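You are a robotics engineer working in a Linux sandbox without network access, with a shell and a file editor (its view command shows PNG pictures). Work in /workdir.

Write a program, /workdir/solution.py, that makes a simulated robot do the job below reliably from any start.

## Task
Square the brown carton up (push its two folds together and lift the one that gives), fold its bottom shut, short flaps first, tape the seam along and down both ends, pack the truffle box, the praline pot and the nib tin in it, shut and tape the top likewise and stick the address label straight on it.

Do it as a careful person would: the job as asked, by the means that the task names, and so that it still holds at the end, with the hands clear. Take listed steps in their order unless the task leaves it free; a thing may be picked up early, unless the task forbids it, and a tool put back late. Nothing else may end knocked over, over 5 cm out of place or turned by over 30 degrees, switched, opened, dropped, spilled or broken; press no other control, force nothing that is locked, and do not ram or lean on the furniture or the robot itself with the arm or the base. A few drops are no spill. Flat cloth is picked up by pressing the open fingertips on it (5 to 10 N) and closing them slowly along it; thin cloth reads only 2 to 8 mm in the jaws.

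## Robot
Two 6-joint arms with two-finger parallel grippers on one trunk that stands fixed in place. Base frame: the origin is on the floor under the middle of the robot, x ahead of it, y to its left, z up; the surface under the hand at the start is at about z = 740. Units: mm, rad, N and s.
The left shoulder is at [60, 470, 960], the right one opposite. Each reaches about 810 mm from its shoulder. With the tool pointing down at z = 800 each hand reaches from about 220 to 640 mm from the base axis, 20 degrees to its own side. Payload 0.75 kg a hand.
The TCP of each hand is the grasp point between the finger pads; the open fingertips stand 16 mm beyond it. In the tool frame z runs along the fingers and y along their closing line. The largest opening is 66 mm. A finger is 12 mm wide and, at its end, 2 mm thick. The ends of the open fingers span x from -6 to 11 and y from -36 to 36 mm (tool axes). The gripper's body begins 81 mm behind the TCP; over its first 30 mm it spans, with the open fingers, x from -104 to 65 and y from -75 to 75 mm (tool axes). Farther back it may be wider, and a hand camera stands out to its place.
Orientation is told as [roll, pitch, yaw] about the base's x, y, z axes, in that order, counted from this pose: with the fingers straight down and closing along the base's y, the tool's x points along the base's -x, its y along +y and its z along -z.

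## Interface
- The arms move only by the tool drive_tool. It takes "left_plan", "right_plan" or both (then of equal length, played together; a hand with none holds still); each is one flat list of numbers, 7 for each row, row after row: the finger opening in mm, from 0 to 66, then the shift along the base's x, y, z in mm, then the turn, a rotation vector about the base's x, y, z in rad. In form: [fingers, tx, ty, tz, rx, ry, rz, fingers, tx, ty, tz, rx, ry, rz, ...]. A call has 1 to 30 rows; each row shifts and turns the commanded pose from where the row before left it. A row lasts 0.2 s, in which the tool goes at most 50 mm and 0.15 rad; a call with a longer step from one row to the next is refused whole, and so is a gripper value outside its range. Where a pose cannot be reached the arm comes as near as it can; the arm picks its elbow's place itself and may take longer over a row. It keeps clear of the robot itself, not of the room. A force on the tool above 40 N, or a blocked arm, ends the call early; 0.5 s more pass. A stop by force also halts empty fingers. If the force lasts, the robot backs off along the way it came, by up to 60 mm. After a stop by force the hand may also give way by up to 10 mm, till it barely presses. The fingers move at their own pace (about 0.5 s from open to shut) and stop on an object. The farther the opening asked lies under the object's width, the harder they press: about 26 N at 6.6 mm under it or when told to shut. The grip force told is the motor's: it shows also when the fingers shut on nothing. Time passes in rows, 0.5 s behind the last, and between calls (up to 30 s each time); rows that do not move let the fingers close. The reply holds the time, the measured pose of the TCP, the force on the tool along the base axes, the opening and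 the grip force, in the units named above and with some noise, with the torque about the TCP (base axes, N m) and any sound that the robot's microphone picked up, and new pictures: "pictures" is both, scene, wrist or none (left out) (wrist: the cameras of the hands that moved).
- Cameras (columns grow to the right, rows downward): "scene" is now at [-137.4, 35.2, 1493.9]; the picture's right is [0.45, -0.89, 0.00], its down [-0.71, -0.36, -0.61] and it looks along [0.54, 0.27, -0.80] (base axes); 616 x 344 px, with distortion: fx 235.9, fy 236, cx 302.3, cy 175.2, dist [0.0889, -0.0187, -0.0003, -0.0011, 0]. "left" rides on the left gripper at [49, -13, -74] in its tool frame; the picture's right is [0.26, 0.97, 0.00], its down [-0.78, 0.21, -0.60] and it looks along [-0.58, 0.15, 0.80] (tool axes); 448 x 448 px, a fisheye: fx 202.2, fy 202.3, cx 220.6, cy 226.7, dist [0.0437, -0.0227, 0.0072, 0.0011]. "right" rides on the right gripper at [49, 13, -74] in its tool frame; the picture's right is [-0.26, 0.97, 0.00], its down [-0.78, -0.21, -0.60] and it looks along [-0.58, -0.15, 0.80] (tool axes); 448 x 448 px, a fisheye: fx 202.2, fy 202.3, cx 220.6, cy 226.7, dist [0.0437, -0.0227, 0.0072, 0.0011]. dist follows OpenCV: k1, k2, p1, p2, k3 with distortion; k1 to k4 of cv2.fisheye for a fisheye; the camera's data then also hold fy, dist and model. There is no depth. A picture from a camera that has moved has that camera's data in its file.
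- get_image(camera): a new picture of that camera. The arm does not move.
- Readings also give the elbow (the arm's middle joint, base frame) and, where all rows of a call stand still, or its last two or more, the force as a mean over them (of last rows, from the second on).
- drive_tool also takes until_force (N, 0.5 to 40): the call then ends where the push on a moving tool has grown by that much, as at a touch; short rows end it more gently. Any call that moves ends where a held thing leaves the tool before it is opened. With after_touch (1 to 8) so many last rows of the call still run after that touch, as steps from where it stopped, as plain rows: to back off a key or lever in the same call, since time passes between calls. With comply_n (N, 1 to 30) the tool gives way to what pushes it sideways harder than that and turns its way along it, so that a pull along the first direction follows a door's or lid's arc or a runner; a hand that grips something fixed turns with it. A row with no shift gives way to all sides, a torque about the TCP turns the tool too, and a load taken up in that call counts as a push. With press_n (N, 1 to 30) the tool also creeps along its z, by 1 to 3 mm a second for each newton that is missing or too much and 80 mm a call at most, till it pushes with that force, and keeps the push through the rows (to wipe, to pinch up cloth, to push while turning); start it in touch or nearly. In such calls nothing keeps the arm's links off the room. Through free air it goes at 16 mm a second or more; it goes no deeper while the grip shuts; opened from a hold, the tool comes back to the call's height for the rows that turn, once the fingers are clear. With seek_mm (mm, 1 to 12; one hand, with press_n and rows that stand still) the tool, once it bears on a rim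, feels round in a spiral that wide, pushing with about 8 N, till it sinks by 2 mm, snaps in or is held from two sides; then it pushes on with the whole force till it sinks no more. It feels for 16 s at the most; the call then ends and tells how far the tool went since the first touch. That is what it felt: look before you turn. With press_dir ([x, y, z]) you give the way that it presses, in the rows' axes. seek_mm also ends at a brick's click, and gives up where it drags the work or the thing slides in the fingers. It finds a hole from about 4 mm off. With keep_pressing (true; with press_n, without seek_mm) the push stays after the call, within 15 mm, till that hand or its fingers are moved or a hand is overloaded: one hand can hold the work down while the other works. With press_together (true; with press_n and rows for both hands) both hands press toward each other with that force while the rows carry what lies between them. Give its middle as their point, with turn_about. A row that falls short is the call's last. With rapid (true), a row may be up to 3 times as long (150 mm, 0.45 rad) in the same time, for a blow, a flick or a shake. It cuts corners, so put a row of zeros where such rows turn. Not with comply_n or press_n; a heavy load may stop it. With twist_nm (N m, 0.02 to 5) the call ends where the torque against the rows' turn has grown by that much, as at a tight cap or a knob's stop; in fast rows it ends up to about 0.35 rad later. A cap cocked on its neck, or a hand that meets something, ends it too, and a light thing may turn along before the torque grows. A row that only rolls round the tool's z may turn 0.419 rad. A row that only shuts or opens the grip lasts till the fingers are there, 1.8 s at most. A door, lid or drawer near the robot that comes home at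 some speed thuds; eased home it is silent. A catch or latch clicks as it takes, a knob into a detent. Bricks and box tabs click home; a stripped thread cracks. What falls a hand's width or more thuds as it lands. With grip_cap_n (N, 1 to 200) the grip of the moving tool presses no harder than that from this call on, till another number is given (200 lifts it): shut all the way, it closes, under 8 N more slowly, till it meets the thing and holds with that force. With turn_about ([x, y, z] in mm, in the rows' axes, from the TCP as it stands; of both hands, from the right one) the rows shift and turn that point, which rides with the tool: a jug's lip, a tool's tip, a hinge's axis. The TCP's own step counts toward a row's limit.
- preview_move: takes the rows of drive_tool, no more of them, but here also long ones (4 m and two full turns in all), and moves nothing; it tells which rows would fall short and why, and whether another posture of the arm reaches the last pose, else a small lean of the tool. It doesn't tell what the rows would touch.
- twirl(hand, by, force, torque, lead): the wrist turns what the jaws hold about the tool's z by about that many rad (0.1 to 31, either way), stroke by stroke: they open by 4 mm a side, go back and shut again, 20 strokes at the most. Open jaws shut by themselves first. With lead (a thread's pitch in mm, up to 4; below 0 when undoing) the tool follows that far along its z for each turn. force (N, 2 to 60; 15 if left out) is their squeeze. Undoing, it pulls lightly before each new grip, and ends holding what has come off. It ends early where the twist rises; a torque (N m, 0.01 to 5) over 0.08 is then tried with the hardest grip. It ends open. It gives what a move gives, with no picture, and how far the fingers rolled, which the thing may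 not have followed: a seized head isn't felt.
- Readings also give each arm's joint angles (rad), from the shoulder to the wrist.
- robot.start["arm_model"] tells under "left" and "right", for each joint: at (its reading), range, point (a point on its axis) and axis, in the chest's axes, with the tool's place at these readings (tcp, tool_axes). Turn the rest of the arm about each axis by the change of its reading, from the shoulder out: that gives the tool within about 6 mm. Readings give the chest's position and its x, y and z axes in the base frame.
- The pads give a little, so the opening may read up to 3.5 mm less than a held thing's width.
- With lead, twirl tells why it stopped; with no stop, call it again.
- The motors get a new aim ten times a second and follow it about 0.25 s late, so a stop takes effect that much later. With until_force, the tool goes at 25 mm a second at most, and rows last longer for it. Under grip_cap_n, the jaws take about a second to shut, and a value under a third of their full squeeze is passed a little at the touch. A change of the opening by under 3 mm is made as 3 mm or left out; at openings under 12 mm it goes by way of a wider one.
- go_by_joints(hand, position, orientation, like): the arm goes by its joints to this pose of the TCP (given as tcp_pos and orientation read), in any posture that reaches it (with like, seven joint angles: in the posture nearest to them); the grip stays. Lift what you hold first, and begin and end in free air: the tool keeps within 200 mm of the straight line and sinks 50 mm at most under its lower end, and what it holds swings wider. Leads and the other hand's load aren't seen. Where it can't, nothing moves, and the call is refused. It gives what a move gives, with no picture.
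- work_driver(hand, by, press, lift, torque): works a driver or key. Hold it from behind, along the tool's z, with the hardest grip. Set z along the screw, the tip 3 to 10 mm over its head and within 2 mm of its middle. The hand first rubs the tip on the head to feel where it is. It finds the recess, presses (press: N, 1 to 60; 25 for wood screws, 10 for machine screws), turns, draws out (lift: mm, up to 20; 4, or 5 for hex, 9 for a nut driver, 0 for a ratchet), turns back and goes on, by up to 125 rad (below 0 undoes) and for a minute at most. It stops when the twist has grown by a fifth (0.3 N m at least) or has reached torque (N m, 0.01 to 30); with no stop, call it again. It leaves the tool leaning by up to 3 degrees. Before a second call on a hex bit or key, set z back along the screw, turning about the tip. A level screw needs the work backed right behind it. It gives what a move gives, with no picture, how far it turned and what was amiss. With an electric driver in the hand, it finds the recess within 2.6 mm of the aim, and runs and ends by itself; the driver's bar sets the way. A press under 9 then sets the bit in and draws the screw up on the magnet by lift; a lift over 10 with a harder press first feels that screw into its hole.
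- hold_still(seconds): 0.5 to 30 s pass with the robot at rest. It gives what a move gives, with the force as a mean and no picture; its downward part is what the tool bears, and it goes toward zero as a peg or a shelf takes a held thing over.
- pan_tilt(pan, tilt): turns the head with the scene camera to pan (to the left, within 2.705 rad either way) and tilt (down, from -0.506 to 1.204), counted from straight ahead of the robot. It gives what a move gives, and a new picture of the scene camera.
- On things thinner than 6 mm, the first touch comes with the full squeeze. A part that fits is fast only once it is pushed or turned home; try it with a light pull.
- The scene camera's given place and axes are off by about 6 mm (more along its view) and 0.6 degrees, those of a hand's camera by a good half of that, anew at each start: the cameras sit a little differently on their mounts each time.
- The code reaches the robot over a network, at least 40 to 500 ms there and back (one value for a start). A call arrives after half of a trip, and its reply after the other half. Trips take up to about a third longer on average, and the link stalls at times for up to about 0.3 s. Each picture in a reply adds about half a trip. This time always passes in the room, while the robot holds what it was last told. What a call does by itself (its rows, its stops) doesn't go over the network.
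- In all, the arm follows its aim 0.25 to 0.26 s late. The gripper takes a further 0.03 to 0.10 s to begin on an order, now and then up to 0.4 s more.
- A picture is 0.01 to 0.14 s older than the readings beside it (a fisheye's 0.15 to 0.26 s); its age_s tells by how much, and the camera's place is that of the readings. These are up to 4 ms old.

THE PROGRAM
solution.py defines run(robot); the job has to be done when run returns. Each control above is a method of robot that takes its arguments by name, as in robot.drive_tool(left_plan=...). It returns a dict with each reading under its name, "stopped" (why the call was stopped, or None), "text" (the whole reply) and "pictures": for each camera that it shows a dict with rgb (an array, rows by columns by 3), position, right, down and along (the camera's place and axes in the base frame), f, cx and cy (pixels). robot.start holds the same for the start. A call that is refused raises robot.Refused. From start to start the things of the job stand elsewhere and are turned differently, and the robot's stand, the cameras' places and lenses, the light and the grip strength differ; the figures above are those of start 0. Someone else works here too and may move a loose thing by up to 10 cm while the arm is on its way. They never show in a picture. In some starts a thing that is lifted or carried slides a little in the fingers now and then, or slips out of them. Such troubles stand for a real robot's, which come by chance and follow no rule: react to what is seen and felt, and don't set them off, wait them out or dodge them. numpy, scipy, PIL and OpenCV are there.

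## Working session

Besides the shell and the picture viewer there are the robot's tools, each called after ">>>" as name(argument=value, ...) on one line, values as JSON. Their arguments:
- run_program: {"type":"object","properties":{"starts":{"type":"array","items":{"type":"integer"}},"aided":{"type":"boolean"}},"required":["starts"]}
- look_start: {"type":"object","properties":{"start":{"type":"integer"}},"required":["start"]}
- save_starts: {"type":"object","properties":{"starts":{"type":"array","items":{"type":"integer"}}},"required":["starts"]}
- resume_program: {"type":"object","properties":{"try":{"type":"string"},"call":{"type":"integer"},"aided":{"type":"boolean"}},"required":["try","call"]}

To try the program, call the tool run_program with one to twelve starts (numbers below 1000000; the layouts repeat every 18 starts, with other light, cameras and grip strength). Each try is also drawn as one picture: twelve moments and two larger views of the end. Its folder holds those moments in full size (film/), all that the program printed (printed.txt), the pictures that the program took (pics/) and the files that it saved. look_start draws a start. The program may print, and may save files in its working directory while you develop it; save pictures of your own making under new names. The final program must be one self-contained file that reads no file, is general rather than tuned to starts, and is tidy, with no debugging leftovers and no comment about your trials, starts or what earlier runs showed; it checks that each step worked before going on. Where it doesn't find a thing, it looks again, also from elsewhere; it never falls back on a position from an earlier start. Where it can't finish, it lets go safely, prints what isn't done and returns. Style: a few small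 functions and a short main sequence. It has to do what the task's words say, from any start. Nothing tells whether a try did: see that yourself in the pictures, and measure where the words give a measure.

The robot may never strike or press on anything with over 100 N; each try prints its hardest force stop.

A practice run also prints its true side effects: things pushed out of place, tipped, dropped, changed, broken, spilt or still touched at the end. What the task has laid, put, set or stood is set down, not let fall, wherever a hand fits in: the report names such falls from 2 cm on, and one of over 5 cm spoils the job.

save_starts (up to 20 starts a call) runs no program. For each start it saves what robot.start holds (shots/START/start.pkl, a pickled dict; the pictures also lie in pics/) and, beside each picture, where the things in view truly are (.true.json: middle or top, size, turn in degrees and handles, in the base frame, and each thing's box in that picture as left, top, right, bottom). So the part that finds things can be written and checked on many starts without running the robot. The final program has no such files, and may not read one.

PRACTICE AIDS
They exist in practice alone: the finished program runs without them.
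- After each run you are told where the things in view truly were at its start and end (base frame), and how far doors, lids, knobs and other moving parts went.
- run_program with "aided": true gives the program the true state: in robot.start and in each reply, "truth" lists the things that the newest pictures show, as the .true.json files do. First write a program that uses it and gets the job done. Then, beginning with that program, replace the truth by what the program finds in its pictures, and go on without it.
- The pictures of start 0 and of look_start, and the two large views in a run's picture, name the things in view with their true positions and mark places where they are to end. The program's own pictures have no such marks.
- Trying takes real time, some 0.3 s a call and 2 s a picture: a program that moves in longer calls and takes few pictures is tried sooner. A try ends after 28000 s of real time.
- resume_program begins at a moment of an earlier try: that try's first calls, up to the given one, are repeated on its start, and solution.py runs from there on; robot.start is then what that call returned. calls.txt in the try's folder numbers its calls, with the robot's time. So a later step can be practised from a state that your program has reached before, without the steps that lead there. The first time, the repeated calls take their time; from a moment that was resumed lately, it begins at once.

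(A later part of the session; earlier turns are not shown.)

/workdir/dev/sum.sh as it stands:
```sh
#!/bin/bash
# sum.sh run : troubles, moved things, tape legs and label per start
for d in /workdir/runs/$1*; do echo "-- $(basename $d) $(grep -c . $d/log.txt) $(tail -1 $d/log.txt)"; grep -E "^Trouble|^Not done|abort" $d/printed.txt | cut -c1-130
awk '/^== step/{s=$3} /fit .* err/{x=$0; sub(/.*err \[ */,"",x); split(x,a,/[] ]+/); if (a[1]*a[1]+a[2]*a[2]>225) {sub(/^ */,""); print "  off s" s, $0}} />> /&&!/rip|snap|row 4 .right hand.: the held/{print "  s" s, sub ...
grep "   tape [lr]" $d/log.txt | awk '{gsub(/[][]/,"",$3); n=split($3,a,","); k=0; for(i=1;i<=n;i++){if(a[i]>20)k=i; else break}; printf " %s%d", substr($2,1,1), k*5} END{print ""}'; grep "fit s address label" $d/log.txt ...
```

>>> run_program(starts=[19,20,21,23,25,31], aided=true)

```text
start 19: the program ran to its end; ended at 394 s after 167 calls; force stops 0; side effects: none; picture: runs/081_start19/film.png
truly, at the start (base frame, mm): truffle box middle [495.0, 131.0, 757.0], turned 169.0 degrees; brown carton inside top [438.0, -55.0, 818.0], turned -90.0 degrees; praline pot middle [369.0, 118.0, 773.0], turned -7.0 degrees; nib tin middle [342.0, 278.0, 776.0], turned -19.0 degrees; address label middle [615.0, 200.0, 815.0], turned -90.0 degrees; brown carton front bottom flap middle [394.0, -55.0, 742.0], turned to 0.0 degrees (shut 90.0, open 0.0); brown carton left bottom flap middle [398.0, -20.0, 748.0], turned to 0.0 degrees (shut 90.0, open 0.0); brown carton back bottom flap middle [394.0, -205.0, 751.0], turned to 0.0 degrees (shut 90.0, open 0.0); brown carton left wall middle [480.0, -20.0, 748.0], turned to 2.0 degrees (shut 90.0, open 0.0); brown carton back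 wall middle [480.0, -205.0, 751.0], turned to 178.0 degrees (shut 90.0, open 0.0); brown carton left top flap middle [562.0, -20.0, 748.0], turned to 0.0 degrees (shut 90.0, open 0.0); brown carton front top flap middle [566.0, -55.0, 742.0], turned to 0.0 degrees (shut 90.0, open 0.0); brown carton back top flap middle [566.0, -205.0, 751.0], turned to 0.0 degrees (shut 90.0, open 0.0); label feeder middle [641.0, 200.0, 777.0], turned -90.0 degrees
truly, at the end (base frame, mm): brown carton middle [364.0, -224.0, 864.0], turned 5.0 degrees; truffle box middle [495.0, 131.0, 757.0], turned 169.0 degrees; praline pot middle [369.0, 118.0, 773.0], turned -7.0 degrees; nib tin middle [342.0, 278.0, 776.0], turned -19.0 degrees; address label middle [615.0, 200.0, 815.0], turned -90.0 degrees; brown carton front bottom flap middle [365.0, -225.0, 950.0], turned to -1.4 degrees (shut 90.0, open 0.0); brown carton left bottom flap middle [282.0, -161.0, 946.0], turned to 1.0 degrees (shut 90.0, open 0.0); brown carton left wall middle [281.0, -161.0, 864.0], turned to 63.3 degrees (shut 90.0, open 0.0); brown carton right bottom flap middle [503.0, -144.0, 946.0], turned to 0.5 degrees (shut 90.0, open 0.0); brown carton front top flap middle [365.0, -224.0, 778.0], turned to -1.1 degrees (shut 90.0, open 0.0); red tape gun middle [504.0, -466.0, 769.0], turned 10.0 degrees; brown carton back bottom flap middle [420.0, -80.0, 950.0], turned to -0.8 degrees (shut 90.0, open 0.0); brown carton right wall middle [504.0, -144.0, 864.0], turned to 63.3 degrees (shut 90.0, open 0.0); brown carton left top flap middle [281.0, -161.0, 782.0], turned to -0.0 degrees (shut 90.0, open 0.0); brown carton back wall middle [420.0, -81.0, 864.0], turned to 116.7 degrees (shut 90.0, open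 0.0); brown carton right top flap middle [504.0, -144.0, 782.0], turned to -0.0 degrees (shut 90.0, open 0.0)
truly, parts that move: brown carton front bottom flap turns from 90 (shut) to 0 (open) degrees: 0 at the start, -2.8 to 0.1 on the way, -1.4 at the end; brown carton left bottom flap turns from 90 (shut) to 0 (open) degrees: 0 at the start, 0 to 3.9 on the way, 1 at the end; brown carton back bottom flap turns from 90 (shut) to 0 (open) degrees: 0 at the start, -1.2 to 0 on the way, -0.8 at the end; brown carton left wall turns from 90 (shut) to 0 (open) degrees: 2 at the start, 2 to 130.3 on the way, 63.3 at the end; brown carton back wall turns from 90 (shut) to 0 (open) degrees: 178 at the start, 49.7 to 178 on the way, 116.7 at the end; brown carton left top flap turns from 90 (shut) to 0 (open) degrees: 0 at the start, 0 to 0 on the way, -0 at the end; brown carton front top flap turns from 90 (shut) to 0 (open) degrees: 0 at the start, -2 to 1.2 on the way, -1.1 at the end; brown carton back top flap turns from 90 (shut) to 0 (open) degrees: 0 at the start, 0 to 1.3 on the way, 1.3 at the end
Trouble with folding the bottom: the carton is not to be seen as it should be.
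Trouble with folding the bottom: the right arm cannot reach its aim.
Trouble with folding the bottom: the right arm cannot reach its aim.
Trouble with folding the bottom: the right arm cannot reach its aim.
Not done: folding the bottom, taping the bottom, turning it over, packing the truffle box, packing the praline pot, packing the nib tin, folding the top, taping the top, sticking the label on.

start 20: the program ran to its end; ended at 1297 s after 626 calls; force stops 0; side effects: none; picture: runs/081_start20/film.png
truly, at the start (base frame, mm): truffle box middle [585.0, 83.0, 757.0], turned -62.0 degrees; brown carton inside top [470.0, -113.0, 818.0], turned -89.0 degrees; praline pot middle [472.0, 274.0, 773.0], turned 31.0 degrees; nib tin middle [414.0, 149.0, 776.0], turned 168.0 degrees; address label middle [616.0, 263.0, 815.0], turned -122.0 degrees; brown carton front bottom flap middle [425.0, -114.0, 742.0], turned to 0.0 degrees (shut 90.0, open 0.0); brown carton left bottom flap middle [429.0, -79.0, 748.0], turned to 0.0 degrees (shut 90.0, open 0.0); brown carton back bottom flap middle [427.0, -264.0, 751.0], turned to 0.0 degrees (shut 90.0, open 0.0); brown carton left wall middle [511.0, -78.0, 748.0], turned to 2.0 degrees (shut 90.0, open 0.0); brown carton back wall middle [514.0, -263.0, 751.0], turned to 178.0 degrees (shut 90.0, open 0.0); brown carton left top flap middle [594.0, -76.0, 748.0], turned to 0.0 degrees (shut 90.0, open 0.0); brown carton front top flap middle [598.0, -112.0, 742.0], turned to 0.0 degrees (shut 90.0, open 0.0); brown carton back top flap middle [600.0, -261.0, 751.0], turned to 0.0 degrees (shut 90.0, open 0.0); label feeder middle [638.0, 249.0, 777.0], turned -122.0 degrees
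truly, at the end (base frame, mm): brown carton middle [461.0, -122.0, 790.0], turned -56.0 degrees; address label middle [426.0, -142.0, 840.0], turned -147.0 degrees; brown carton right top flap middle [438.0, -226.0, 834.0], turned to 89.9 degrees (shut 90.0, open 0.0); brown carton back top flap middle [366.0, -186.0, 838.0], turned to 90.2 degrees (shut 90.0, open 0.0); brown carton right wall middle [459.0, -258.0, 790.0], turned to 89.7 degrees (shut 90.0, open 0.0); brown carton back wall middle [334.0, -207.0, 790.0], turned to 90.3 degrees (shut 90.0, open 0.0); brown carton front top flap middle [430.0, -143.0, 838.0], turned to 90.2 degrees (shut 90.0, open 0.0); red tape gun middle [562.0, -442.0, 769.0], turned 17.0 degrees; brown carton left top flap middle [357.0, -103.0, 834.0], turned to 89.9 degrees (shut 90.0, open 0.0)
truly, parts that move: brown carton front bottom flap turns from 90 (shut) to 0 (open) degrees: 0 at the start, 0 to 90.3 on the way, 90 at the end; brown carton left bottom flap turns from 90 (shut) to 0 (open) degrees: 0 at the start, 0 to 147.3 on the way, 89.8 at the end; brown carton back bottom flap turns from 90 (shut) to 0 (open) degrees: 0 at the start, 0 to 90.3 on the way, 90.1 at the end; brown carton left wall turns from 90 (shut) to 0 (open) degrees: 2 at the start, 2 to 135 on the way, 89.7 at the end; brown carton back wall turns from 90 (shut) to 0 (open) degrees: 178 at the start, 45 to 178 on the way, 90.3 at the end; brown carton left top flap turns from 90 (shut) to 0 (open) degrees: 0 at the start, 0 to 99.9 on the way, 89.9 at the end; brown carton front top flap turns from 90 (shut) to 0 (open) degrees: 0 at the start, 0 to 90.3 on the way, 90.2 at the end; brown carton back top flap turns from 90 (shut) to 0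 (open) degrees: 0 at the start, -1.6 to 90.6 on the way, 90.2 at the end

start 21: the program ran to its end; ended at 1407 s after 623 calls; force stops 0; side effects: none; picture: runs/081_start21/film.png
truly, at the start (base frame, mm): brown carton middle [437.0, -92.0, 742.0], turned -69.0 degrees; truffle box middle [464.0, 281.0, 757.0], turned 29.0 degrees; brown carton inside top [398.0, -107.0, 818.0], turned -69.0 degrees; praline pot middle [399.0, 171.0, 773.0], turned 175.0 degrees; nib tin middle [342.0, 308.0, 776.0], turned 168.0 degrees; address label middle [641.0, 169.0, 815.0], turned -61.0 degrees; brown carton left bottom flap middle [348.0, -89.0, 748.0], turned to 0.0 degrees (shut 90.0, open 0.0); brown carton front bottom flap middle [357.0, -123.0, 742.0], turned to 0.0 degrees (shut 90.0, open 0.0); brown carton left wall middle [425.0, -59.0, 748.0], turned to 2.0 degrees (shut 90.0, open 0.0); brown carton back bottom flap middle [411.0, -263.0, 751.0], turned to 0.0 degrees (shut 90.0, open 0.0); brown carton left top flap middle [501.0, -30.0, 748.0], turned to 0.0 degrees (shut 90.0, open 0.0); brown carton front top flap middle [518.0, -61.0, 742.0], turned to 0.0 degrees (shut 90.0, open 0.0); brown carton back wall middle [491.0, -232.0, 751.0], turned to 178.0 degrees (shut 90.0, open 0.0); brown carton back top flap middle [572.0, -201.0, 751.0], turned to 0.0 degrees (shut 90.0, open 0.0)
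truly, at the end (base frame, mm): brown carton middle [462.0, -124.0, 790.0], turned -56.0 degrees; address label middle [425.0, -152.0, 840.0], turned -146.0 degrees; brown carton right top flap middle [440.0, -231.0, 834.0], turned to 89.9 degrees (shut 90.0, open 0.0); brown carton back top flap middle [370.0, -194.0, 838.0], turned to 90.2 degrees (shut 90.0, open 0.0); brown carton back wall middle [338.0, -215.0, 790.0], turned to 92.5 degrees (shut 90.0, open 0.0); brown carton right wall middle [462.0, -262.0, 790.0], turned to 87.5 degrees (shut 90.0, open 0.0); brown carton front top flap middle [430.0, -145.0, 838.0], turned to 90.2 degrees (shut 90.0, open 0.0); brown carton left top flap middle [360.0, -107.0, 834.0], turned to 89.9 degrees (shut 90.0, open 0.0); red tape gun middle [622.0, -479.0, 769.0], turned 17.0 degrees
truly, parts that move: brown carton left bottom flap turns from 90 (shut) to 0 (open) degrees: 0 at the start, 0 to 147.6 on the way, 89.7 at the end; brown carton front bottom flap turns from 90 (shut) to 0 (open) degrees: 0 at the start, 0 to 90.3 on the way, 90 at the end; brown carton left wall turns from 90 (shut) to 0 (open) degrees: 2 at the start, 2 to 135 on the way, 87.5 at the end; brown carton back bottom flap turns from 90 (shut) to 0 (open) degrees: 0 at the start, -0.1 to 90.3 on the way, 90 at the end; brown carton left top flap turns from 90 (shut) to 0 (open) degrees: 0 at the start, 0 to 99.9 on the way, 89.9 at the end; brown carton front top flap turns from 90 (shut) to 0 (open) degrees: 0 at the start, -0.3 to 90.3 on the way, 90.2 at the end; brown carton back wall turns from 90 (shut) to 0 (open) degrees: 178 at the start, 45 to 178 on the way, 92.5 at the end; brown carton back top flap turns from 90 (shut) to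 0 (open) degrees: 0 at the start, -0.5 to 90.4 on the way, 90.2 at the end

start 23: the program ran to its end; ended at 1170 s after 534 calls; force stops 0; side effects: none; picture: runs/081_start23/film.png
truly, at the start (base frame, mm): truffle box middle [505.0, 219.0, 757.0], turned 112.0 degrees; brown carton inside top [465.0, -53.0, 818.0], turned -90.0 degrees; praline pot middle [396.0, 134.0, 773.0], turned 70.0 degrees; nib tin middle [405.0, 275.0, 776.0], turned -57.0 degrees; address label middle [680.0, 173.0, 815.0], turned -54.0 degrees; brown carton back bottom flap middle [422.0, -203.0, 751.0], turned to 0.0 degrees (shut 90.0, open 0.0); brown carton front bottom flap middle [421.0, -54.0, 742.0], turned to 0.0 degrees (shut 90.0, open 0.0); brown carton left bottom flap middle [425.0, -18.0, 748.0], turned to 0.0 degrees (shut 90.0, open 0.0); brown carton back wall middle [508.0, -203.0, 751.0], turned to 178.0 degrees (shut 90.0, open 0.0); brown carton left wall middle [507.0, -18.0, 748.0], turned to 2.0 degrees (shut 90.0, open 0.0); brown carton back top flap middle [594.0, -202.0, 751.0], turned to 0.0 degrees (shut 90.0, open 0.0); brown carton left top flap middle [589.0, -17.0, 748.0], turned to 0.0 degrees (shut 90.0, open 0.0); brown carton front top flap middle [594.0, -52.0, 742.0], turned to 0.0 degrees (shut 90.0, open 0.0); label feeder middle [701.0, 188.0, 777.0], turned -54.0 degrees
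truly, at the end (base frame, mm): address label middle [680.0, 173.0, 815.0], turned -54.0 degrees
truly, parts that move: brown carton back bottom flap turns from 90 (shut) to 0 (open) degrees: 0 at the start, 0 to 90.3 on the way, 90 at the end; brown carton front bottom flap turns from 90 (shut) to 0 (open) degrees: 0 at the start, 0 to 90.3 on the way, 90 at the end; brown carton left bottom flap turns from 90 (shut) to 0 (open) degrees: 0 at the start, 0 to 145.6 on the way, 89.7 at the end; brown carton back wall turns from 90 (shut) to 0 (open) degrees: 178 at the start, 45 to 178 on the way, 92.3 at the end; brown carton left wall turns from 90 (shut) to 0 (open) degrees: 2 at the start, 2 to 135 on the way, 87.7 at the end; brown carton back top flap turns from 90 (shut) to 0 (open) degrees: 0 at the start, -1.3 to 90.3 on the way, 58.2 at the end; brown carton left top flap turns from 90 (shut) to 0 (open) degrees: 0 at the start, 0 to 99.7 on the way, 86.3 at the end; brown carton front top flap turns from 90 (shut) to 0 (open) degrees: 0 at the start, -1.6 to 12.5 on the way, -1.6 at the end
Trouble with folding the top: the carton is not to be seen as it should be.
Trouble with folding the top: the carton is not to be seen as it should be.
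Trouble with folding the top: the carton is not to be seen as it should be.
Trouble with folding the top: the carton is not to be seen as it should be.
Not done: folding the top, taping the top, sticking the label on.

start 25: the program ran to its end; ended at 1412 s after 666 calls; force stops 1, the hardest at 40 N; side effects: none; picture: runs/081_start25/film.png
truly, at the start (base frame, mm): truffle box middle [474.0, 111.0, 757.0], turned -94.0 degrees; brown carton inside top [421.0, -101.0, 818.0], turned -96.0 degrees; praline pot middle [470.0, 268.0, 773.0], turned -172.0 degrees; nib tin middle [387.0, 317.0, 776.0], turned 5.0 degrees; address label middle [638.0, 195.0, 815.0], turned -106.0 degrees; brown carton front bottom flap middle [377.0, -96.0, 742.0], turned to 0.0 degrees (shut 90.0, open 0.0); brown carton left bottom flap middle [384.0, -61.0, 748.0], turned to 0.0 degrees (shut 90.0, open 0.0); brown carton back bottom flap middle [360.0, -245.0, 751.0], turned to 0.0 degrees (shut 90.0, open 0.0); brown carton left wall middle [466.0, -70.0, 748.0], turned to 2.0 degrees (shut 90.0, open 0.0); brown carton back wall middle [446.0, -254.0, 751.0], turned to 178.0 degrees (shut 90.0, open 0.0); brown carton left top flap middle [548.0, -80.0, 748.0], turned to 0.0 degrees (shut 90.0, open 0.0); brown carton front top flap middle [548.0, -115.0, 742.0], turned to 0.0 degrees (shut 90.0, open 0.0); brown carton back top flap middle [532.0, -264.0, 751.0], turned to 0.0 degrees (shut 90.0, open 0.0); label feeder middle [663.0, 188.0, 777.0], turned -106.0 degrees
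truly, at the end (base frame, mm): brown carton middle [459.0, -120.0, 790.0], turned -56.0 degrees; address label middle [422.0, -143.0, 840.0], turned -146.0 degrees; brown carton right top flap middle [436.0, -226.0, 834.0], turned to 89.9 degrees (shut 90.0, open 0.0); brown carton back top flap middle [365.0, -188.0, 838.0], turned to 90.2 degrees (shut 90.0, open 0.0); brown carton right wall middle [458.0, -257.0, 790.0], turned to 88.0 degrees (shut 90.0, open 0.0); brown carton back wall middle [333.0, -209.0, 790.0], turned to 92.0 degrees (shut 90.0, open 0.0); red tape gun middle [493.0, -491.0, 769.0], turned 24.0 degrees; brown carton front top flap middle [427.0, -141.0, 838.0], turned to 90.2 degrees (shut 90.0, open 0.0); brown carton left top flap middle [356.0, -102.0, 834.0], turned to 89.9 degrees (shut 90.0, open 0.0)
truly, parts that move: brown carton front bottom flap turns from 90 (shut) to 0 (open) degrees: 0 at the start, 0 to 90.3 on the way, 90 at the end; brown carton left bottom flap turns from 90 (shut) to 0 (open) degrees: 0 at the start, 0 to 146.3 on the way, 89.7 at the end; brown carton back bottom flap turns from 90 (shut) to 0 (open) degrees: 0 at the start, 0 to 90.3 on the way, 90 at the end; brown carton left wall turns from 90 (shut) to 0 (open) degrees: 2 at the start, 2 to 135 on the way, 88 at the end; brown carton back wall turns from 90 (shut) to 0 (open) degrees: 178 at the start, 45 to 178 on the way, 92 at the end; brown carton left top flap turns from 90 (shut) to 0 (open) degrees: 0 at the start, 0 to 99.9 on the way, 89.9 at the end; brown carton front top flap turns from 90 (shut) to 0 (open) degrees: 0 at the start, -0.4 to 90.3 on the way, 90.2 at the end; brown carton back top flap turns from 90 (shut) to 0 (open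) degrees: 0 at the start, 0 to 90.4 on the way, 90.2 at the end
Trouble with packing the praline pot: stopped in row 3 (left hand): the force on the tool passed its limit at 40 N (the readings are from after the stop); the commanded pose is now the measured one.
Trouble with packing the praline pot: stopped in row 9 (left hand): the held thing left the tool; the commanded pose is now the measured one.

start 31: the program ran to its end; ended at 830 s after 404 calls; force stops 0; side effects: none; picture: runs/081_start31/film.png
truly, at the start (base frame, mm): truffle box middle [370.0, 201.0, 757.0], turned 4.0 degrees; brown carton inside top [383.0, -21.0, 818.0], turned -115.0 degrees; praline pot middle [352.0, 288.0, 773.0], turned 96.0 degrees; nib tin middle [491.0, 276.0, 776.0], turned 103.0 degrees; address label middle [620.0, 119.0, 815.0], turned -105.0 degrees; brown carton front bottom flap middle [343.0, -2.0, 742.0], turned to 0.0 degrees (shut 90.0, open 0.0); brown carton back bottom flap middle [279.0, -138.0, 751.0], turned to 0.0 degrees (shut 90.0, open 0.0); brown carton left bottom flap middle [361.0, 28.0, 748.0], turned to 0.0 degrees (shut 90.0, open 0.0); brown carton back wall middle [357.0, -174.0, 751.0], turned to 178.0 degrees (shut 90.0, open 0.0); brown carton left wall middle [436.0, -7.0, 748.0], turned to 2.0 degrees (shut 90.0, open 0.0); brown carton left top flap middle [510.0, -42.0, 748.0], turned to 0.0 degrees (shut 90.0, open 0.0); brown carton front top flap middle [499.0, -76.0, 742.0], turned to 0.0 degrees (shut 90.0, open 0.0); brown carton back top flap middle [435.0, -211.0, 751.0], turned to 0.0 degrees (shut 90.0, open 0.0)
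truly, at the end (base frame, mm): brown carton middle [456.0, -117.0, 790.0], turned -56.0 degrees; truffle box middle [404.0, -175.0, 763.0], turned -144.0 degrees; praline pot middle [309.0, 192.0, 767.0], turned -159.0 degrees; nib tin middle [491.0, 276.0, 776.0], turned 103.0 degrees; address label middle [620.0, 119.0, 815.0], turned -105.0 degrees; brown carton back top flap middle [330.0, -205.0, 876.0], turned to -0.0 degrees (shut 90.0, open 0.0); brown carton right top flap middle [456.0, -253.0, 872.0], turned to 0.0 degrees (shut 90.0, open 0.0); brown carton right wall middle [456.0, -253.0, 790.0], turned to 89.4 degrees (shut 90.0, open 0.0); brown carton back wall middle [330.0, -205.0, 790.0], turned to 90.6 degrees (shut 90.0, open 0.0); red tape gun middle [505.0, -512.0, 769.0], turned 19.0 degrees; brown carton front top flap middle [456.0, -117.0, 876.0], turned to -0.1 degrees (shut 90.0, open 0.0); brown carton right bottom flap middle [435.0, -222.0, 746.0], turned to 89.9 degrees (shut 90.0, open 0.0); brown carton left top flap middle [330.0, -69.0, 872.0], turned to -0.0 degrees (shut 90.0, open 0.0); brown carton front bottom flap middle [425.0, -139.0, 742.0], turned to 90.2 degrees (shut 90.0, open 0.0); brown carton left wall middle [330.0, -69.0, 790.0], turned to 89.4 degrees (shut 90.0, open 0.0)
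truly, parts that move: brown carton front bottom flap turns from 90 (shut) to 0 (open) degrees: 0 at the start, 0 to 90.3 on the way, 90.2 at the end; brown carton back bottom flap turns from 90 (shut) to 0 (open) degrees: 0 at the start, 0 to 90.3 on the way, 90.2 at the end; brown carton left bottom flap turns from 90 (shut) to 0 (open) degrees: 0 at the start, 0 to 157.1 on the way, 89.9 at the end; brown carton back wall turns from 90 (shut) to 0 (open) degrees: 178 at the start, 45 to 178 on the way, 90.6 at the end; brown carton left wall turns from 90 (shut) to 0 (open) degrees: 2 at the start, 2 to 135 on the way, 89.4 at the end; brown carton left top flap turns from 90 (shut) to 0 (open) degrees: 0 at the start, 0 to 0 on the way, -0 at the end; brown carton front top flap turns from 90 (shut) to 0 (open) degrees: 0 at the start, -0.1 to 2.7 on the way, -0.1 at the end; brown carton back top flap turns from 90 (shut) to 0 (open) degrees: 0 at the start, -1.5 to 0.9 on the way, -0 at the end
Trouble with packing the praline pot: stopped in row 4 (right hand): the held thing left the tool; the commanded pose is now the measured one.
Trouble with packing the praline pot: the praline pot is not to be seen as it should be.
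Trouble with packing the praline pot: the praline pot is not to be seen as it should be.
Trouble with packing the praline pot: the praline pot is not to be seen as it should be.
Not done: packing the praline pot, packing the nib tin, folding the top, taping the top, sticking the label on.
```

```bash
cd /workdir; bash dev/sum.sh 081; grep -n "== step" runs/081_start19/log.txt; awk '/== step 2/,/Trouble|not to be seen/' runs/081_start19/log.txt | cut -c1-190 | tail -60
```

```text
-- 081_start19 201 == end call 167 cpu 80
Trouble with folding the bottom: the carton is not to be seen as it should be.
Trouble with folding the bottom: the right arm cannot reach its aim.
Trouble with folding the bottom: the right arm cannot reach its aim.
Trouble with folding the bottom: the right arm cannot reach its aim.
Not done: folding the bottom, taping the bottom, turning it over, packing the truffle box, packing the praline pot, packing the ni
  off s1 65 fit s truffle box [0,0,0] q 0 err [-495. -131.   11.] z757
  off s1 66 fit s praline pot [0,0,0] q 0 err [-369. -118.    0.] z773
  off s1 67 fit s nib tin [0,0,0] q 0 err [-342. -278.    0.] z776
  off s1 68 fit s tape gun [0,0,0] q 0 err [-504.  466.  -10.] z769
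  off s1 69 fit s address label [0,0,0] q 0 err [-615. -200.    0.] z815
  off s2 100 fit s carton [448,-220,85,85] q 20 err [ -7.5 -48.6  -0.8   0.6] z819
  off s4 128 fit s carton [367,-187,127,107] q 0 err [-24.8 -34.3 -57.3  43.6] z864
  off s4 128 fit s carton [374,-218,149,79] q 41 err [-18.7 -65.7 -35.7  16. ] z864
  off s4 129 fit s carton [370,-186,126,106] q 0 err [-22.5 -34.  -58.4  43. ] z864
  off s4 129 fit s carton [374,-218,149,79] q 41 err [-18.6 -65.8 -35.7  15.9] z864
  off s4 130 fit l carton [467,60,122,106] q 26 err [ 75.  212.9 -63.1  42.4] z864
  off s4 131 fit r carton [402,-166,125,93] q 6 err [ 10.  -13.5 -59.5  29.4] z864
  off s4 131 fit r carton [412,-193,101,96] q 54 err [ 19.8 -40.  -84.   32.8] z864
  off s4 133 fit s carton [428,-189,101,92] q 45 err [ 35.5 -36.7 -83.7  29.2] z864
  off s4 134 fit s carton [429,-189,101,92] q 45 err [ 36.2 -36.8 -83.8  29.1] z864
  off s4 135 fit l carton [412,-191,101,96] q 0 err [ 19.7 -38.2 -84.   32.3] z864
  off s4 135 fit l carton [467,64,122,103] q 27 err [ 74.6 216.8 -62.5  39.3] z864
  off s4 136 fit r carton [409,-185,100,95] q 26 err [ 17.2 -32.5 -84.9  31.9] z864
  off s4 136 fit r carton [370,-188,99,95] q 22 err [-22.1 -35.7 -85.5  31.3] z864
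  off s4 141 fit s carton [434,-189,98,90] q 49 err [ 41.7 -36.9 -86.5  26.8] z864
  off s4 141 fit s carton [436,-190,97,89] q 52 err [ 44.  -37.3 -88.   26.2] z864
  off s4 141 fit s carton [438,-190,96,89] q 49 err [ 45.9 -37.3 -88.9  25.3] z864
  off s4 141 fit s carton [438,-190,96,89] q 50 err [ 45.9 -37.3 -88.8  25.3] z864
  off s4 141 fit s carton [420,-176,196,94] q 49 err [ 27.8 -23.3  11.1  30.9] z864
  off s4 141 fit s carton [437,-190,96,89] q 41 err [ 45.2 -37.4 -88.7  25.7] z864
  off s4 141 fit s carton [421,-174,195,97] q 51 err [ 28.5 -22.    9.7  33.2] z864
  off s4 141 fit s carton [438,-190,96,89] q 38 err [ 45.8 -37.5 -88.9  25.5] z864
  off s4 141 fit s carton [409,-172,195,91] q 47 err [ 16.5 -19.6  10.4  27.9] z864
  off s4 143 fit s carton [439,-190,96,88] q 47 err [ 46.6 -37.4 -89.2  24.8] z864
  off s4 144 fit s carton [438,-190,96,88] q 46 err [ 45.4 -37.4 -88.6  25.2] z864
  off s4 145 fit l carton [455,-187,93,90] q 98 err [ 62.5 -34.1  88.3  26.4] z864
  off s4 150 fit s carton [440,-190,95,88] q 49 err [ 47.8 -37.3  90.   24.6] z864
  off s4 150 fit s carton [439,-190,95,88] q 52 err [ 47.  -37.6 -89.7  25.2] z864
  off s4 150 fit s carton [440,-190,95,88] q 49 err [ 47.3 -37.3 -89.7  24.8] z864
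  off s4 150 fit s carton [440,-190,95,88] q 50 err [ 47.5 -37.4 -89.8  24.7] z864
  off s4 150 fit s carton [420,-176,196,94] q 49 err [ 27.8 -23.3  11.2  30.7] z864
  off s4 150 fit s carton [442,-190,94,87] q 40 err [ 49.7 -37.7  89.1  24.1] z864
  off s4 150 fit s carton [421,-175,195,96] q 52 err [ 28.5 -22.    9.9  32.9] z864
  off s4 150 fit s carton [442,-190,94,87] q 39 err [ 49.7 -37.7  89.   24.1] z864
  off s4 150 fit s carton [419,-175,196,94] q 44 err [ 26.3 -22.9  11.4  30.3] z864
  off s4 152 fit s carton [441,-190,94,87] q 47 err [ 48.7 -37.4  89.2  23.8] z864
  off s4 153 fit s carton [441,-190,94,87] q 48 err [ 48.9 -37.4  89.3  23.8] z864
  off s4 154 fit l carton [451,-187,91,88] q 100 err [ 58.8 -34.4  86.2  24.6] z864
  off s4 159 fit s carton [440,-190,95,88] q 49 err [ 47.9 -37.3  89.8  24.5] z864
  off s4 159 fit s carton [439,-190,95,88] q 52 err [ 46.9 -37.5 -89.8  25.2] z864
  off s4 159 fit s carton [439,-190,95,88] q 49 err [ 47.2 -37.2 -89.7  24.8] z864
  off s4 159 fit s carton [440,-190,95,88] q 50 err [ 47.5 -37.3 -89.9  24.7] z864
  off s4 159 fit s carton [420,-175,195,95] q 50 err [ 27.9 -22.9  10.7  31.3] z864
  off s4 159 fit s carton [442,-190,94,87] q 40 err [ 49.5 -37.6  89.   24.1] z864
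  off s4 159 fit s carton [421,-174,194,96] q 51 err [ 28.5 -21.9   9.7  33.1] z864
  off s4 159 fit s carton [442,-190,94,87] q 38 err [ 49.6 -37.6  89.   24.1] z864
  off s4 159 fit s carton [420,-175,196,95] q 45 err [ 27.5 -22.8  11.   31.3] z864
  off s4 161 fit s carton [441,-190,94,87] q 47 err [ 48.8 -37.5  89.3  23.8] z864
  off s4 162 fit s carton [441,-190,94,87] q 47 err [ 49.  -37.5  89.2  23.7] z864
  off s4 163 fit l carton [451,-186,91,88] q 98 err [ 58.6 -33.8  86.3  24.7] z864

  69 fit s address label [612,200,0] q 100 err [-3.  -0.2  0.2] z815
-- 081_start20 631 == end call 626 cpu 41
  off s1 67 fit s truffle box [0,0,0] q 0 err [-585.  -83.   62.] z757
  off s1 68 fit s praline pot [0,0,0] q 0 err [-472. -274.   -0.] z773
  off s1 69 fit s nib tin [-9,9,0] q 0 err [-422.7 -139.9    0. ] z776
  off s1 70 fit s tape gun [0,0,0] q 0 err [-559.  443.  -17.] z769
  off s1 71 fit s address label [0,0,0] q 0 err [-616. -263.   32.] z815
  s4    >> stopped in row 4 (right hand): the held thing left the tool; the commanded pose is now the measured one
  s4    >> stopped in row 5 (right hand): the held thing left the tool; the commanded pose is now the measured one
  s4    >> stopped in row 5 (right hand): the held thing left the tool; the commanded pose is now the measured one
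  s8       held [47] slip [0,0,0,1,0,0] vs truth [-3,1,-3] tilt 0
  s8       held [56] slip [-4,9,0,1,0,-4] vs truth [-6,0,2] tilt 0
  s8       held [44] slip [4,-9,0,0,0,3] vs truth [2,3,-6] tilt 0
  s8       held [54] slip [-8,15,1,-1,0,-5] vs truth [-6,-1,3] tilt 0
  s8       held [50] slip [0,0,0,0,0,-2] vs truth [-2,2,-1] tilt 0
  s8       held [50] slip [0,0,0,0,0,-2] vs truth [-2,2,-1] tilt 0
  s8       held [31] slip [4,-11,0,-1,0,0] vs truth [4,3,-2] tilt 0
  s8       held [24] slip [-8,18,0,-1,0,-4] vs truth [-7,-1,2] tilt 0
  s10    >> stopped in row 4 (right hand): the held thing left the tool; the commanded pose is now the measured one
 l35 r40 l35 r40
  626 fit s address label [422,-137,123] q 67 err [-3.8  4.9  0.5] z840
-- 081_start21 626 == end call 623 cpu 30
  off s0 4 fit s carton [0,0,0,2] q 0 err [-463.9  162.1   68.8    0. ] z747
  off s1 67 fit s truffle box [0,0,0] q 0 err [-464. -281.  -29.] z757
  off s1 68 fit s praline pot [0,0,0] q 0 err [-399. -171.    0.] z773
  off s1 69 fit s nib tin [0,0,0] q 0 err [-342. -308.    0.] z776
  off s1 70 fit s tape gun [0,0,0] q 0 err [-618.  479.    0.] z769
  off s1 71 fit s address label [0,0,0] q 0 err [-641. -169.  -29.] z815
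  s8       held [56] slip [0,1,0,1,0,-4] vs truth [-6,3,0] tilt 0
  s8       held [42] slip [11,0,0,2,0,0] vs truth [-7,8,-3] tilt 0
  s8       held [22] slip [-22,3,0,0,0,-6] vs truth [-6,-4,4] tilt 0
  s10    >> stopped in row 4 (right hand): the held thing left the tool; the commanded pose is now the measured one
 l40 r35 l65 r35
  623 fit s address label [423,-150,125] q 71 err [-2.2  2.5  0.7] z840
-- 081_start23 610 == end call 534 cpu 87
Trouble with folding the top: the carton is not to be seen as it should be.
Trouble with folding the top: the carton is not to be seen as it should be.
Trouble with folding the top: the carton is not to be seen as it should be.
Trouble with folding the top: the carton is not to be seen as it should be.
Not done: folding the top, taping the top, sticking the label on.
  off s1 64 fit s truffle box [0,0,0] q 0 err [-505. -219.   68.] z757
  off s1 65 fit s praline pot [0,0,0] q 0 err [-396. -134.   -0.] z773
  off s1 66 fit s nib tin [14,-7,0] q 0 err [-391. -282.    0.] z776
  off s1 67 fit l nib tin [0,0,0] q 0 err [-405. -275.    0.] z776
  off s1 68 fit s tape gun [0,0,0] q 0 err [-621.  461.    6.] z769
  off s1 69 fit s address label [0,0,0] q 0 err [-680. -173.  -36.] z815
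  s8       held [50] slip [0,2,0,0,0,0] vs truth [-3,-2,-3] tilt 0
  s8       held [50] slip [0,2,0,0,0,0] vs truth [-3,-2,-3] tilt 0
  s8       held [32] slip [0,-9,0,-1,1,3] vs truth [3,-2,-6] tilt 0
  s8       held [58] slip [0,15,1,-1,0,-4] vs truth [-7,-2,2] tilt 0
  s8       held [58] slip [0,11,0,-1,0,-4] vs truth [-6,-1,0] tilt 12
  s8       held [48] slip [0,16,0,-3,1,-5] vs truth [-6,-2,0] tilt 12
  s8       held [44] slip [0,1,0,-1,0,-3] vs truth [-3,-1,-1] tilt 12
  s8       held [38] slip [0,35,1,1,0,-2] vs truth [-17,-2,0] tilt 12
  off s9 396 fit s nib tin [268,-9,0] q 127 err [-104.9  -92.3    0. ] z776
  off s9 398 fit r nib tin [271,-14,0] q 40 err [-102.2  -96.6    0. ] z776
  s9       held [30] slip [0,0,0,1,0,1] vs truth [2,1,-5] tilt 1
  s10    >> heard: thud, thud, thud, thud
 l35 r40
  69 fit s address label [674,173,35] q 100 err [-6.  -0.4 -0.6] z815
-- 081_start25 688 == end call 666 cpu 58
Trouble with packing the praline pot: stopped in row 3 (left hand): the force on the tool passed its limit at 40 N (the readings a
Trouble with packing the praline pot: stopped in row 9 (left hand): the held thing left the tool; the commanded pose is now the me
  off s1 65 fit s truffle box [0,0,0] q 0 err [-474. -111.  -86.] z757
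  off s1 66 fit s praline pot [0,0,0] q 0 err [-470. -268.   -0.] z773
  off s1 67 fit s nib tin [5,12,0] q 0 err [-382.4 -304.5   -0. ] z776
  off s1 68 fit s tape gun [0,0,0] q 0 err [-490.  492.  -24.] z769
  off s1 69 fit s address label [0,0,0] q 0 err [-638. -195.   16.] z815
  s8    >> stopped in row 3 (left hand): the force on the tool passed its limit at 40 N (the readings are from afte
  s8    >> stopped in row 9 (left hand): the held thing left the tool; the commanded pose is now the measured one
  s8    >> stopped in row 9 (left hand): the held thing left the tool; the commanded pose is now the measured one
  s8 <run_path>.Trouble: stopped in row 9 (left hand): the held thing left the tool; the commanded pose is now the measu
  s8       held [0] slip [0,0,0,0,0,0] vs truth [-4,2,-1] tilt 0
  s8       held [0] slip [0,0,0,0,0,0] vs truth [-4,2,-1] tilt 0
  s8       held [6] slip [-10,-6,0,1,0,-3] vs truth [-2,-2,2] tilt 0
  s8       held [0] slip [10,6,0,0,0,0] vs truth [-6,6,-1] tilt 0
  s8       held [0] slip [-20,-11,0,0,0,0] vs truth [1,-6,0] tilt 0
  s10    >> stopped in row 6 (right hand): the held thing left the tool; the commanded pose is now the measured one
  s10    >> stopped in row 6 (right hand): the held thing left the tool; the commanded pose is now the measured one
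 l35 r40 l35 r40
  666 fit s address label [419,-140,125] q 69 err [-3.1  3.2  0.7] z840
-- 081_start31 458 == end call 404 cpu 64
Trouble with packing the praline pot: stopped in row 4 (right hand): the held thing left the tool; the commanded pose is now the m
Trouble with packing the praline pot: the praline pot is not to be seen as it should be.
Trouble with packing the praline pot: the praline pot is not to be seen as it should be.
Trouble with packing the praline pot: the praline pot is not to be seen as it should be.
Not done: packing the praline pot, packing the nib tin, folding the top, taping the top, sticking the label on.
  off s1 64 fit s truffle box [0,0,0] q 0 err [-370. -201.   -4.] z757
  off s1 65 fit s praline pot [0,0,0] q 0 err [-352. -288.    0.] z773
  off s1 66 fit s nib tin [0,0,0] q 0 err [-491. -276.    0.] z776
  off s1 67 fit s tape gun [0,0,0] q 0 err [-504.  454.  -18.] z769
  off s1 68 fit s address label [0,0,0] q 0 err [-620. -119.   15.] z815
  s4    >> stopped in row 4 (right hand): the held thing left the tool; the commanded pose is now the measured one
  s4    >> stopped in row 4 (right hand): the held thing left the tool; the commanded pose is now the measured one
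  s8       held [53] slip [0,0,0,-1,0,-1] vs truth [3,-5,-1] tilt 0
  s8       held [50] slip [0,0,0,0,0,-1] vs truth [2,-5,-1] tilt 0
  s8       held [42] slip [-7,14,0,-3,0,-4] vs truth [-1,-6,2] tilt 8
  s8       held [50] slip [1,-1,0,-1,0,-1] vs truth [2,-3,0] tilt 8
  s8       held [17] slip [-11,31,0,0,0,-3] vs truth [-10,-8,3] tilt 8
  s8       held [56] slip [0,1,0,2,0,-3] vs truth [-1,-3,0] tilt 0
  s8       held [52] slip [-10,7,0,3,0,-5] vs truth [-3,-6,3] tilt 0
  s8       held [50] slip [10,-5,0,5,0,-1] vs truth [-1,1,-2] tilt 0
  s8       held [23] slip [-20,11,0,3,0,-3] vs truth [-4,-10,3] tilt 0
  s8    >> heard: thud
  s8    >> stopped in row 4 (right hand): the held thing left the tool; the commanded pose is now the measured one
  s8 <run_path>.Trouble: stopped in row 4 (right hand): the held thing left the tool; the commanded pose is now the meas
  off s8 377 fit s praline pot [316,105,0] q 0 err [  7.2 -86.5  -0. ] z767
  off s8 378 fit s praline pot [316,105,0] q 0 err [  7.2 -86.5  -0. ] z767
  off s8 378 fit s praline pot [560,-476,0] q 0 err [ 251. -668.   -0.] z767
  off s8 379 fit l praline pot [316,105,0] q 0 err [  7.2 -86.5  -0. ] z767
  off s8 379 fit l praline pot [302,225,0] q 43 err [-6.9 33.1 -0. ] z767
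  off s8 380 fit r praline pot [316,105,0] q 0 err [  7.2 -86.5  -0. ] z767
  off s8 380 fit r praline pot [580,-516,0] q 12 err [ 271.2 -708.5   -0. ] z767
  off s8 387 fit s praline pot [316,105,0] q 0 err [  7.2 -86.5  -0. ] z767
  off s8 388 fit s praline pot [316,105,0] q 0 err [  7.2 -86.5  -0. ] z767
  off s8 388 fit s praline pot [557,-478,0] q 0 err [ 248.3 -670.1   -0. ] z767
  off s8 389 fit l praline pot [316,105,0] q 0 err [  7.2 -86.5  -0. ] z767
  off s8 390 fit r praline pot [316,105,0] q 0 err [  7.2 -86.5  -0. ] z767
  off s8 390 fit r praline pot [581,-488,0] q 12 err [ 272.3 -680.4   -0. ] z767
  off s8 397 fit s praline pot [316,105,0] q 0 err [  7.2 -86.5  -0. ] z767
  off s8 398 fit s praline pot [316,105,0] q 0 err [  7.2 -86.5  -0. ] z767
  off s8 398 fit s praline pot [557,-478,0] q 0 err [ 248.2 -670.1   -0. ] z767
  off s8 399 fit l praline pot [316,105,0] q 0 err [  7.2 -86.5  -0. ] z767
  off s8 400 fit r praline pot [316,105,0] q 0 err [  7.2 -86.5  -0. ] z767
  off s8 400 fit r praline pot [581,-515,0] q 12 err [ 272.3 -707.5   -0. ] z767
 l35 r55
  68 fit s address label [620,116,-15] q 100 err [ 0.4 -3.3  0.3] z815
1:== step 0 finding the carton call 0 cpu 0
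6:== step 1 calibrating the arms call 4 cpu 3
40:== step 2 squaring the carton up call 69 cpu 9
72:== step 3 standing it bottom up call 100 cpu 12
84:== step 4 folding the bottom call 111 cpu 14
136:== step 4 folding the bottom call 141 cpu 47
162:== step 4 folding the bottom call 150 cpu 61
188:== step 4 folding the bottom call 159 cpu 75
90 square_up<go L[433,-57,759] e[11,9,-2] F[8,-6,-5] w66.0 R[405,-344,907] e[6,-4,6] F[-1,-2,-4] w66.0 
91 square_up<go L[429,-84,759] e[8,5,0] F[3,0,2] w66.0 R[405,-332,912] e[5,-2,6] F[0,-2,-4] w66.0 
92 square_up<go L[428,-90,757] e[8,4,0] F[-4,5,4] w66.0 R[408,-308,906] e[5,-2,3] F[-6,-3,0] w66.0 
  93 fit s carton [430,-205,87,100] q 97 err [-3.7 -0.1  0.3 -0.6] z818
94 square_up<go L[447,9,945] e[1,1,-3] F[1,-2,-4] w66.0 
95 travel<park L[321,430,1068] e[1,0,8] F[5,-2,3] w66.0 
96 square_up<go R[434,-218,860] e[4,0,3] F[-4,-3,3] w66.0 
98 square_up<go R[421,-408,948] e[3,1,5] F[1,0,-4] w66.0 
99 square_up<go R[421,-413,953] e[3,1,4] F[1,0,-5] w66.0 
  100 fit s carton [448,-220,85,85] q 20 err [ -7.5 -48.6  -0.8   0.6] z819
  100 fit s carton [452,-172,86,83] q 99 err [-3.5 -0.5 -0.3 -0.9] z819
== step 3 standing it bottom up call 100 cpu 12
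101 travel<come_to R[308,-167,1010] e[4,3,5] F[0,-1,2] w60.0 
  102 fit s carton [451,-172,86,84] q 81 err [-4.   0.1 -0.5 -0.8] z818
103 stand_on_end<go R[301,-169,918] e[2,0,-1] F[1,1,2] w60.0 
104 stand_on_end<go R[397,-176,893] e[-1,0,-2] F[-2,-3,4] w60.0 
105 stand_on_end<go R[398,-175,895] e[0,1,0] F[-1,0,2] w2.6 
106 stand_on_end<go R[451,-115,958] e[-1,0,1] F[-8,-7,-3] w2.6 
107 stand_on_end<go R[453,-114,935] e[1,0,3] F[1,1,2] w2.7 
108 stand_on_end<go R[452,-114,917] e[0,0,0] F[1,1,2] w2.7 
109 stand_on_end<go R[452,-114,917] e[0,0,0] F[-1,0,2] w39.8 
110 travel<park R[320,-432,1068] e[0,-2,8] F[4,2,4] w39.8 
  111 fit s carton [389,-154,127,95] q 96 err [-5.   0.1 -0.7 11. ] z864
== step 4 folding the bottom call 111 cpu 14
112 travel<come_to L[299,-23,1043] e[2,0,4] F[-3,5,0] w60.0 
113 travel<come_to L[301,-29,982] e[3,0,3] F[-2,5,2] w60.0 
114 travel<come_to R[478,-282,979] e[-1,-2,-1] F[-6,0,0] w59.7 
  115 fit s carton [389,-154,127,96] q 94 err [-4.5  0.  -0.7 11.9] z864
116 fold_short_flaps<fold_bottom L[308,-39,974] e[1,1,0] F[-3,5,1] w60.0 R[471,-270,973] e[0,0,-1] F[12,1,-2] w59.7 
117 fold_short_flaps<fold_bottom L[315,-56,974] e[-1,-1,-1] F[-4,7,1] w60.0 R[465,-257,975] e[2,-4,0] F[12,0,-1] w59.7 
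118 fold_short_flaps<fold_bottom L[327,-73,973] e[0,0,2] F[-1,6,1] w59.8 R[452,-234,972] e[0,1,0] F[10,1,-1] w59.7 
119 fold_short_flaps<fold_bottom L[335,-89,962] e[-1,-1,2] F[-3,8,-1] w59.8 R[444,-221,962] e[1,0,2] F[10,3,-1] w59.7 
120 fold_short_flaps<fold_bottom L[337,-94,941] e[-2,-1,-1] F[-4,9,1] w60.0 R[443,-217,949] e[4,-2,6] F[2,-1,8] w59.7 
121 fold_short_flaps<fold_bottom L[339,-95,926] e[0,-2,3] F[-1,0,4] w60.0 R[444,-215,930] e[5,0,6] F[5,-2,11] w59.7 
123 fold_short_flaps<fold_bottom L[335,-94,943] e[-5,0,-8] F[-1,-1,-5] w59.8 R[434,-215,939] e[-5,0,-12] F[2,-1,-6] w59.8 
124 fold_short_flaps<fold_bottom L[331,-70,968] e[5,2,-4] F[5,-9,-2] w60.0 R[443,-233,958] e[-10,3,-14] F[1,-1,-4] w59.7 
125 fold_short_flaps<fold_bottom L[319,-50,982] e[5,2,-2] F[5,-9,0] w60.0 R[455,-252,973] e[-9,4,-11] F[-9,-2,-2] w59.7 
126 travel<park L[324,433,1062] e[4,3,2] F[6,0,2] w60.0 
127 travel<come_to R[323,-76,979] e[-8,4,-10] F[-5,-8,-1] w59.7 
  128 fit s carton [367,-187,127,107] q 0 err [-24.8 -34.3 -57.3  43.6] z864
  128 fit s carton [374,-218,149,79] q 41 err [-18.7 -65.7 -35.7  16. ] z864
  129 fit s carton [370,-186,126,106] q 0 err [-22.5 -34.  -58.4  43. ] z864
  129 fit s carton [374,-218,149,79] q 41 err [-18.6 -65.8 -35.7  15.9] z864
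  130 fit l carton [393,-151,127,96] q 0 err [  0.9   1.1 -57.9  32.6] z864
  130 fit l carton [467,60,122,106] q 26 err [ 75.  212.9 -63.1  42.4] z864
  131 fit r carton [402,-166,125,93] q 6 err [ 10.  -13.5 -59.5  29.4] z864
  131 fit r carton [412,-193,101,96] q 54 err [ 19.8 -40.  -84.   32.8] z864
132 travel<come_to R[389,-99,988] e[-4,1,-1] F[-2,-2,1] w59.7 
  133 fit s carton [428,-189,101,92] q 45 err [ 35.5 -36.7 -83.7  29.2] z864
  134 fit s carton [429,-189,101,92] q 45 err [ 36.2 -36.8 -83.8  29.1] z864
  135 fit l carton [412,-191,101,96] q 0 err [ 19.7 -38.2 -84.   32.3] z864
  135 fit l carton [467,64,122,103] q 27 err [ 74.6 216.8 -62.5  39.3] z864
  136 fit r carton [409,-185,100,95] q 26 err [ 17.2 -32.5 -84.9  31.9] z864
  136 fit r carton [370,-188,99,95] q 22 err [-22.1 -35.7 -85.5  31.3] z864
       ~~~~~~~~~~^^^^^^^^^^^^^
  File "solution.py", line 718, in track
    self.find(thing, flaps, 0.5)
    ~~~~~~~~~^^^^^^^^^^^^^^^^^^^
  File "solution.py", line 710, in find
    raise Trouble(f"the {thing.name} is not to be seen as it should be")
```

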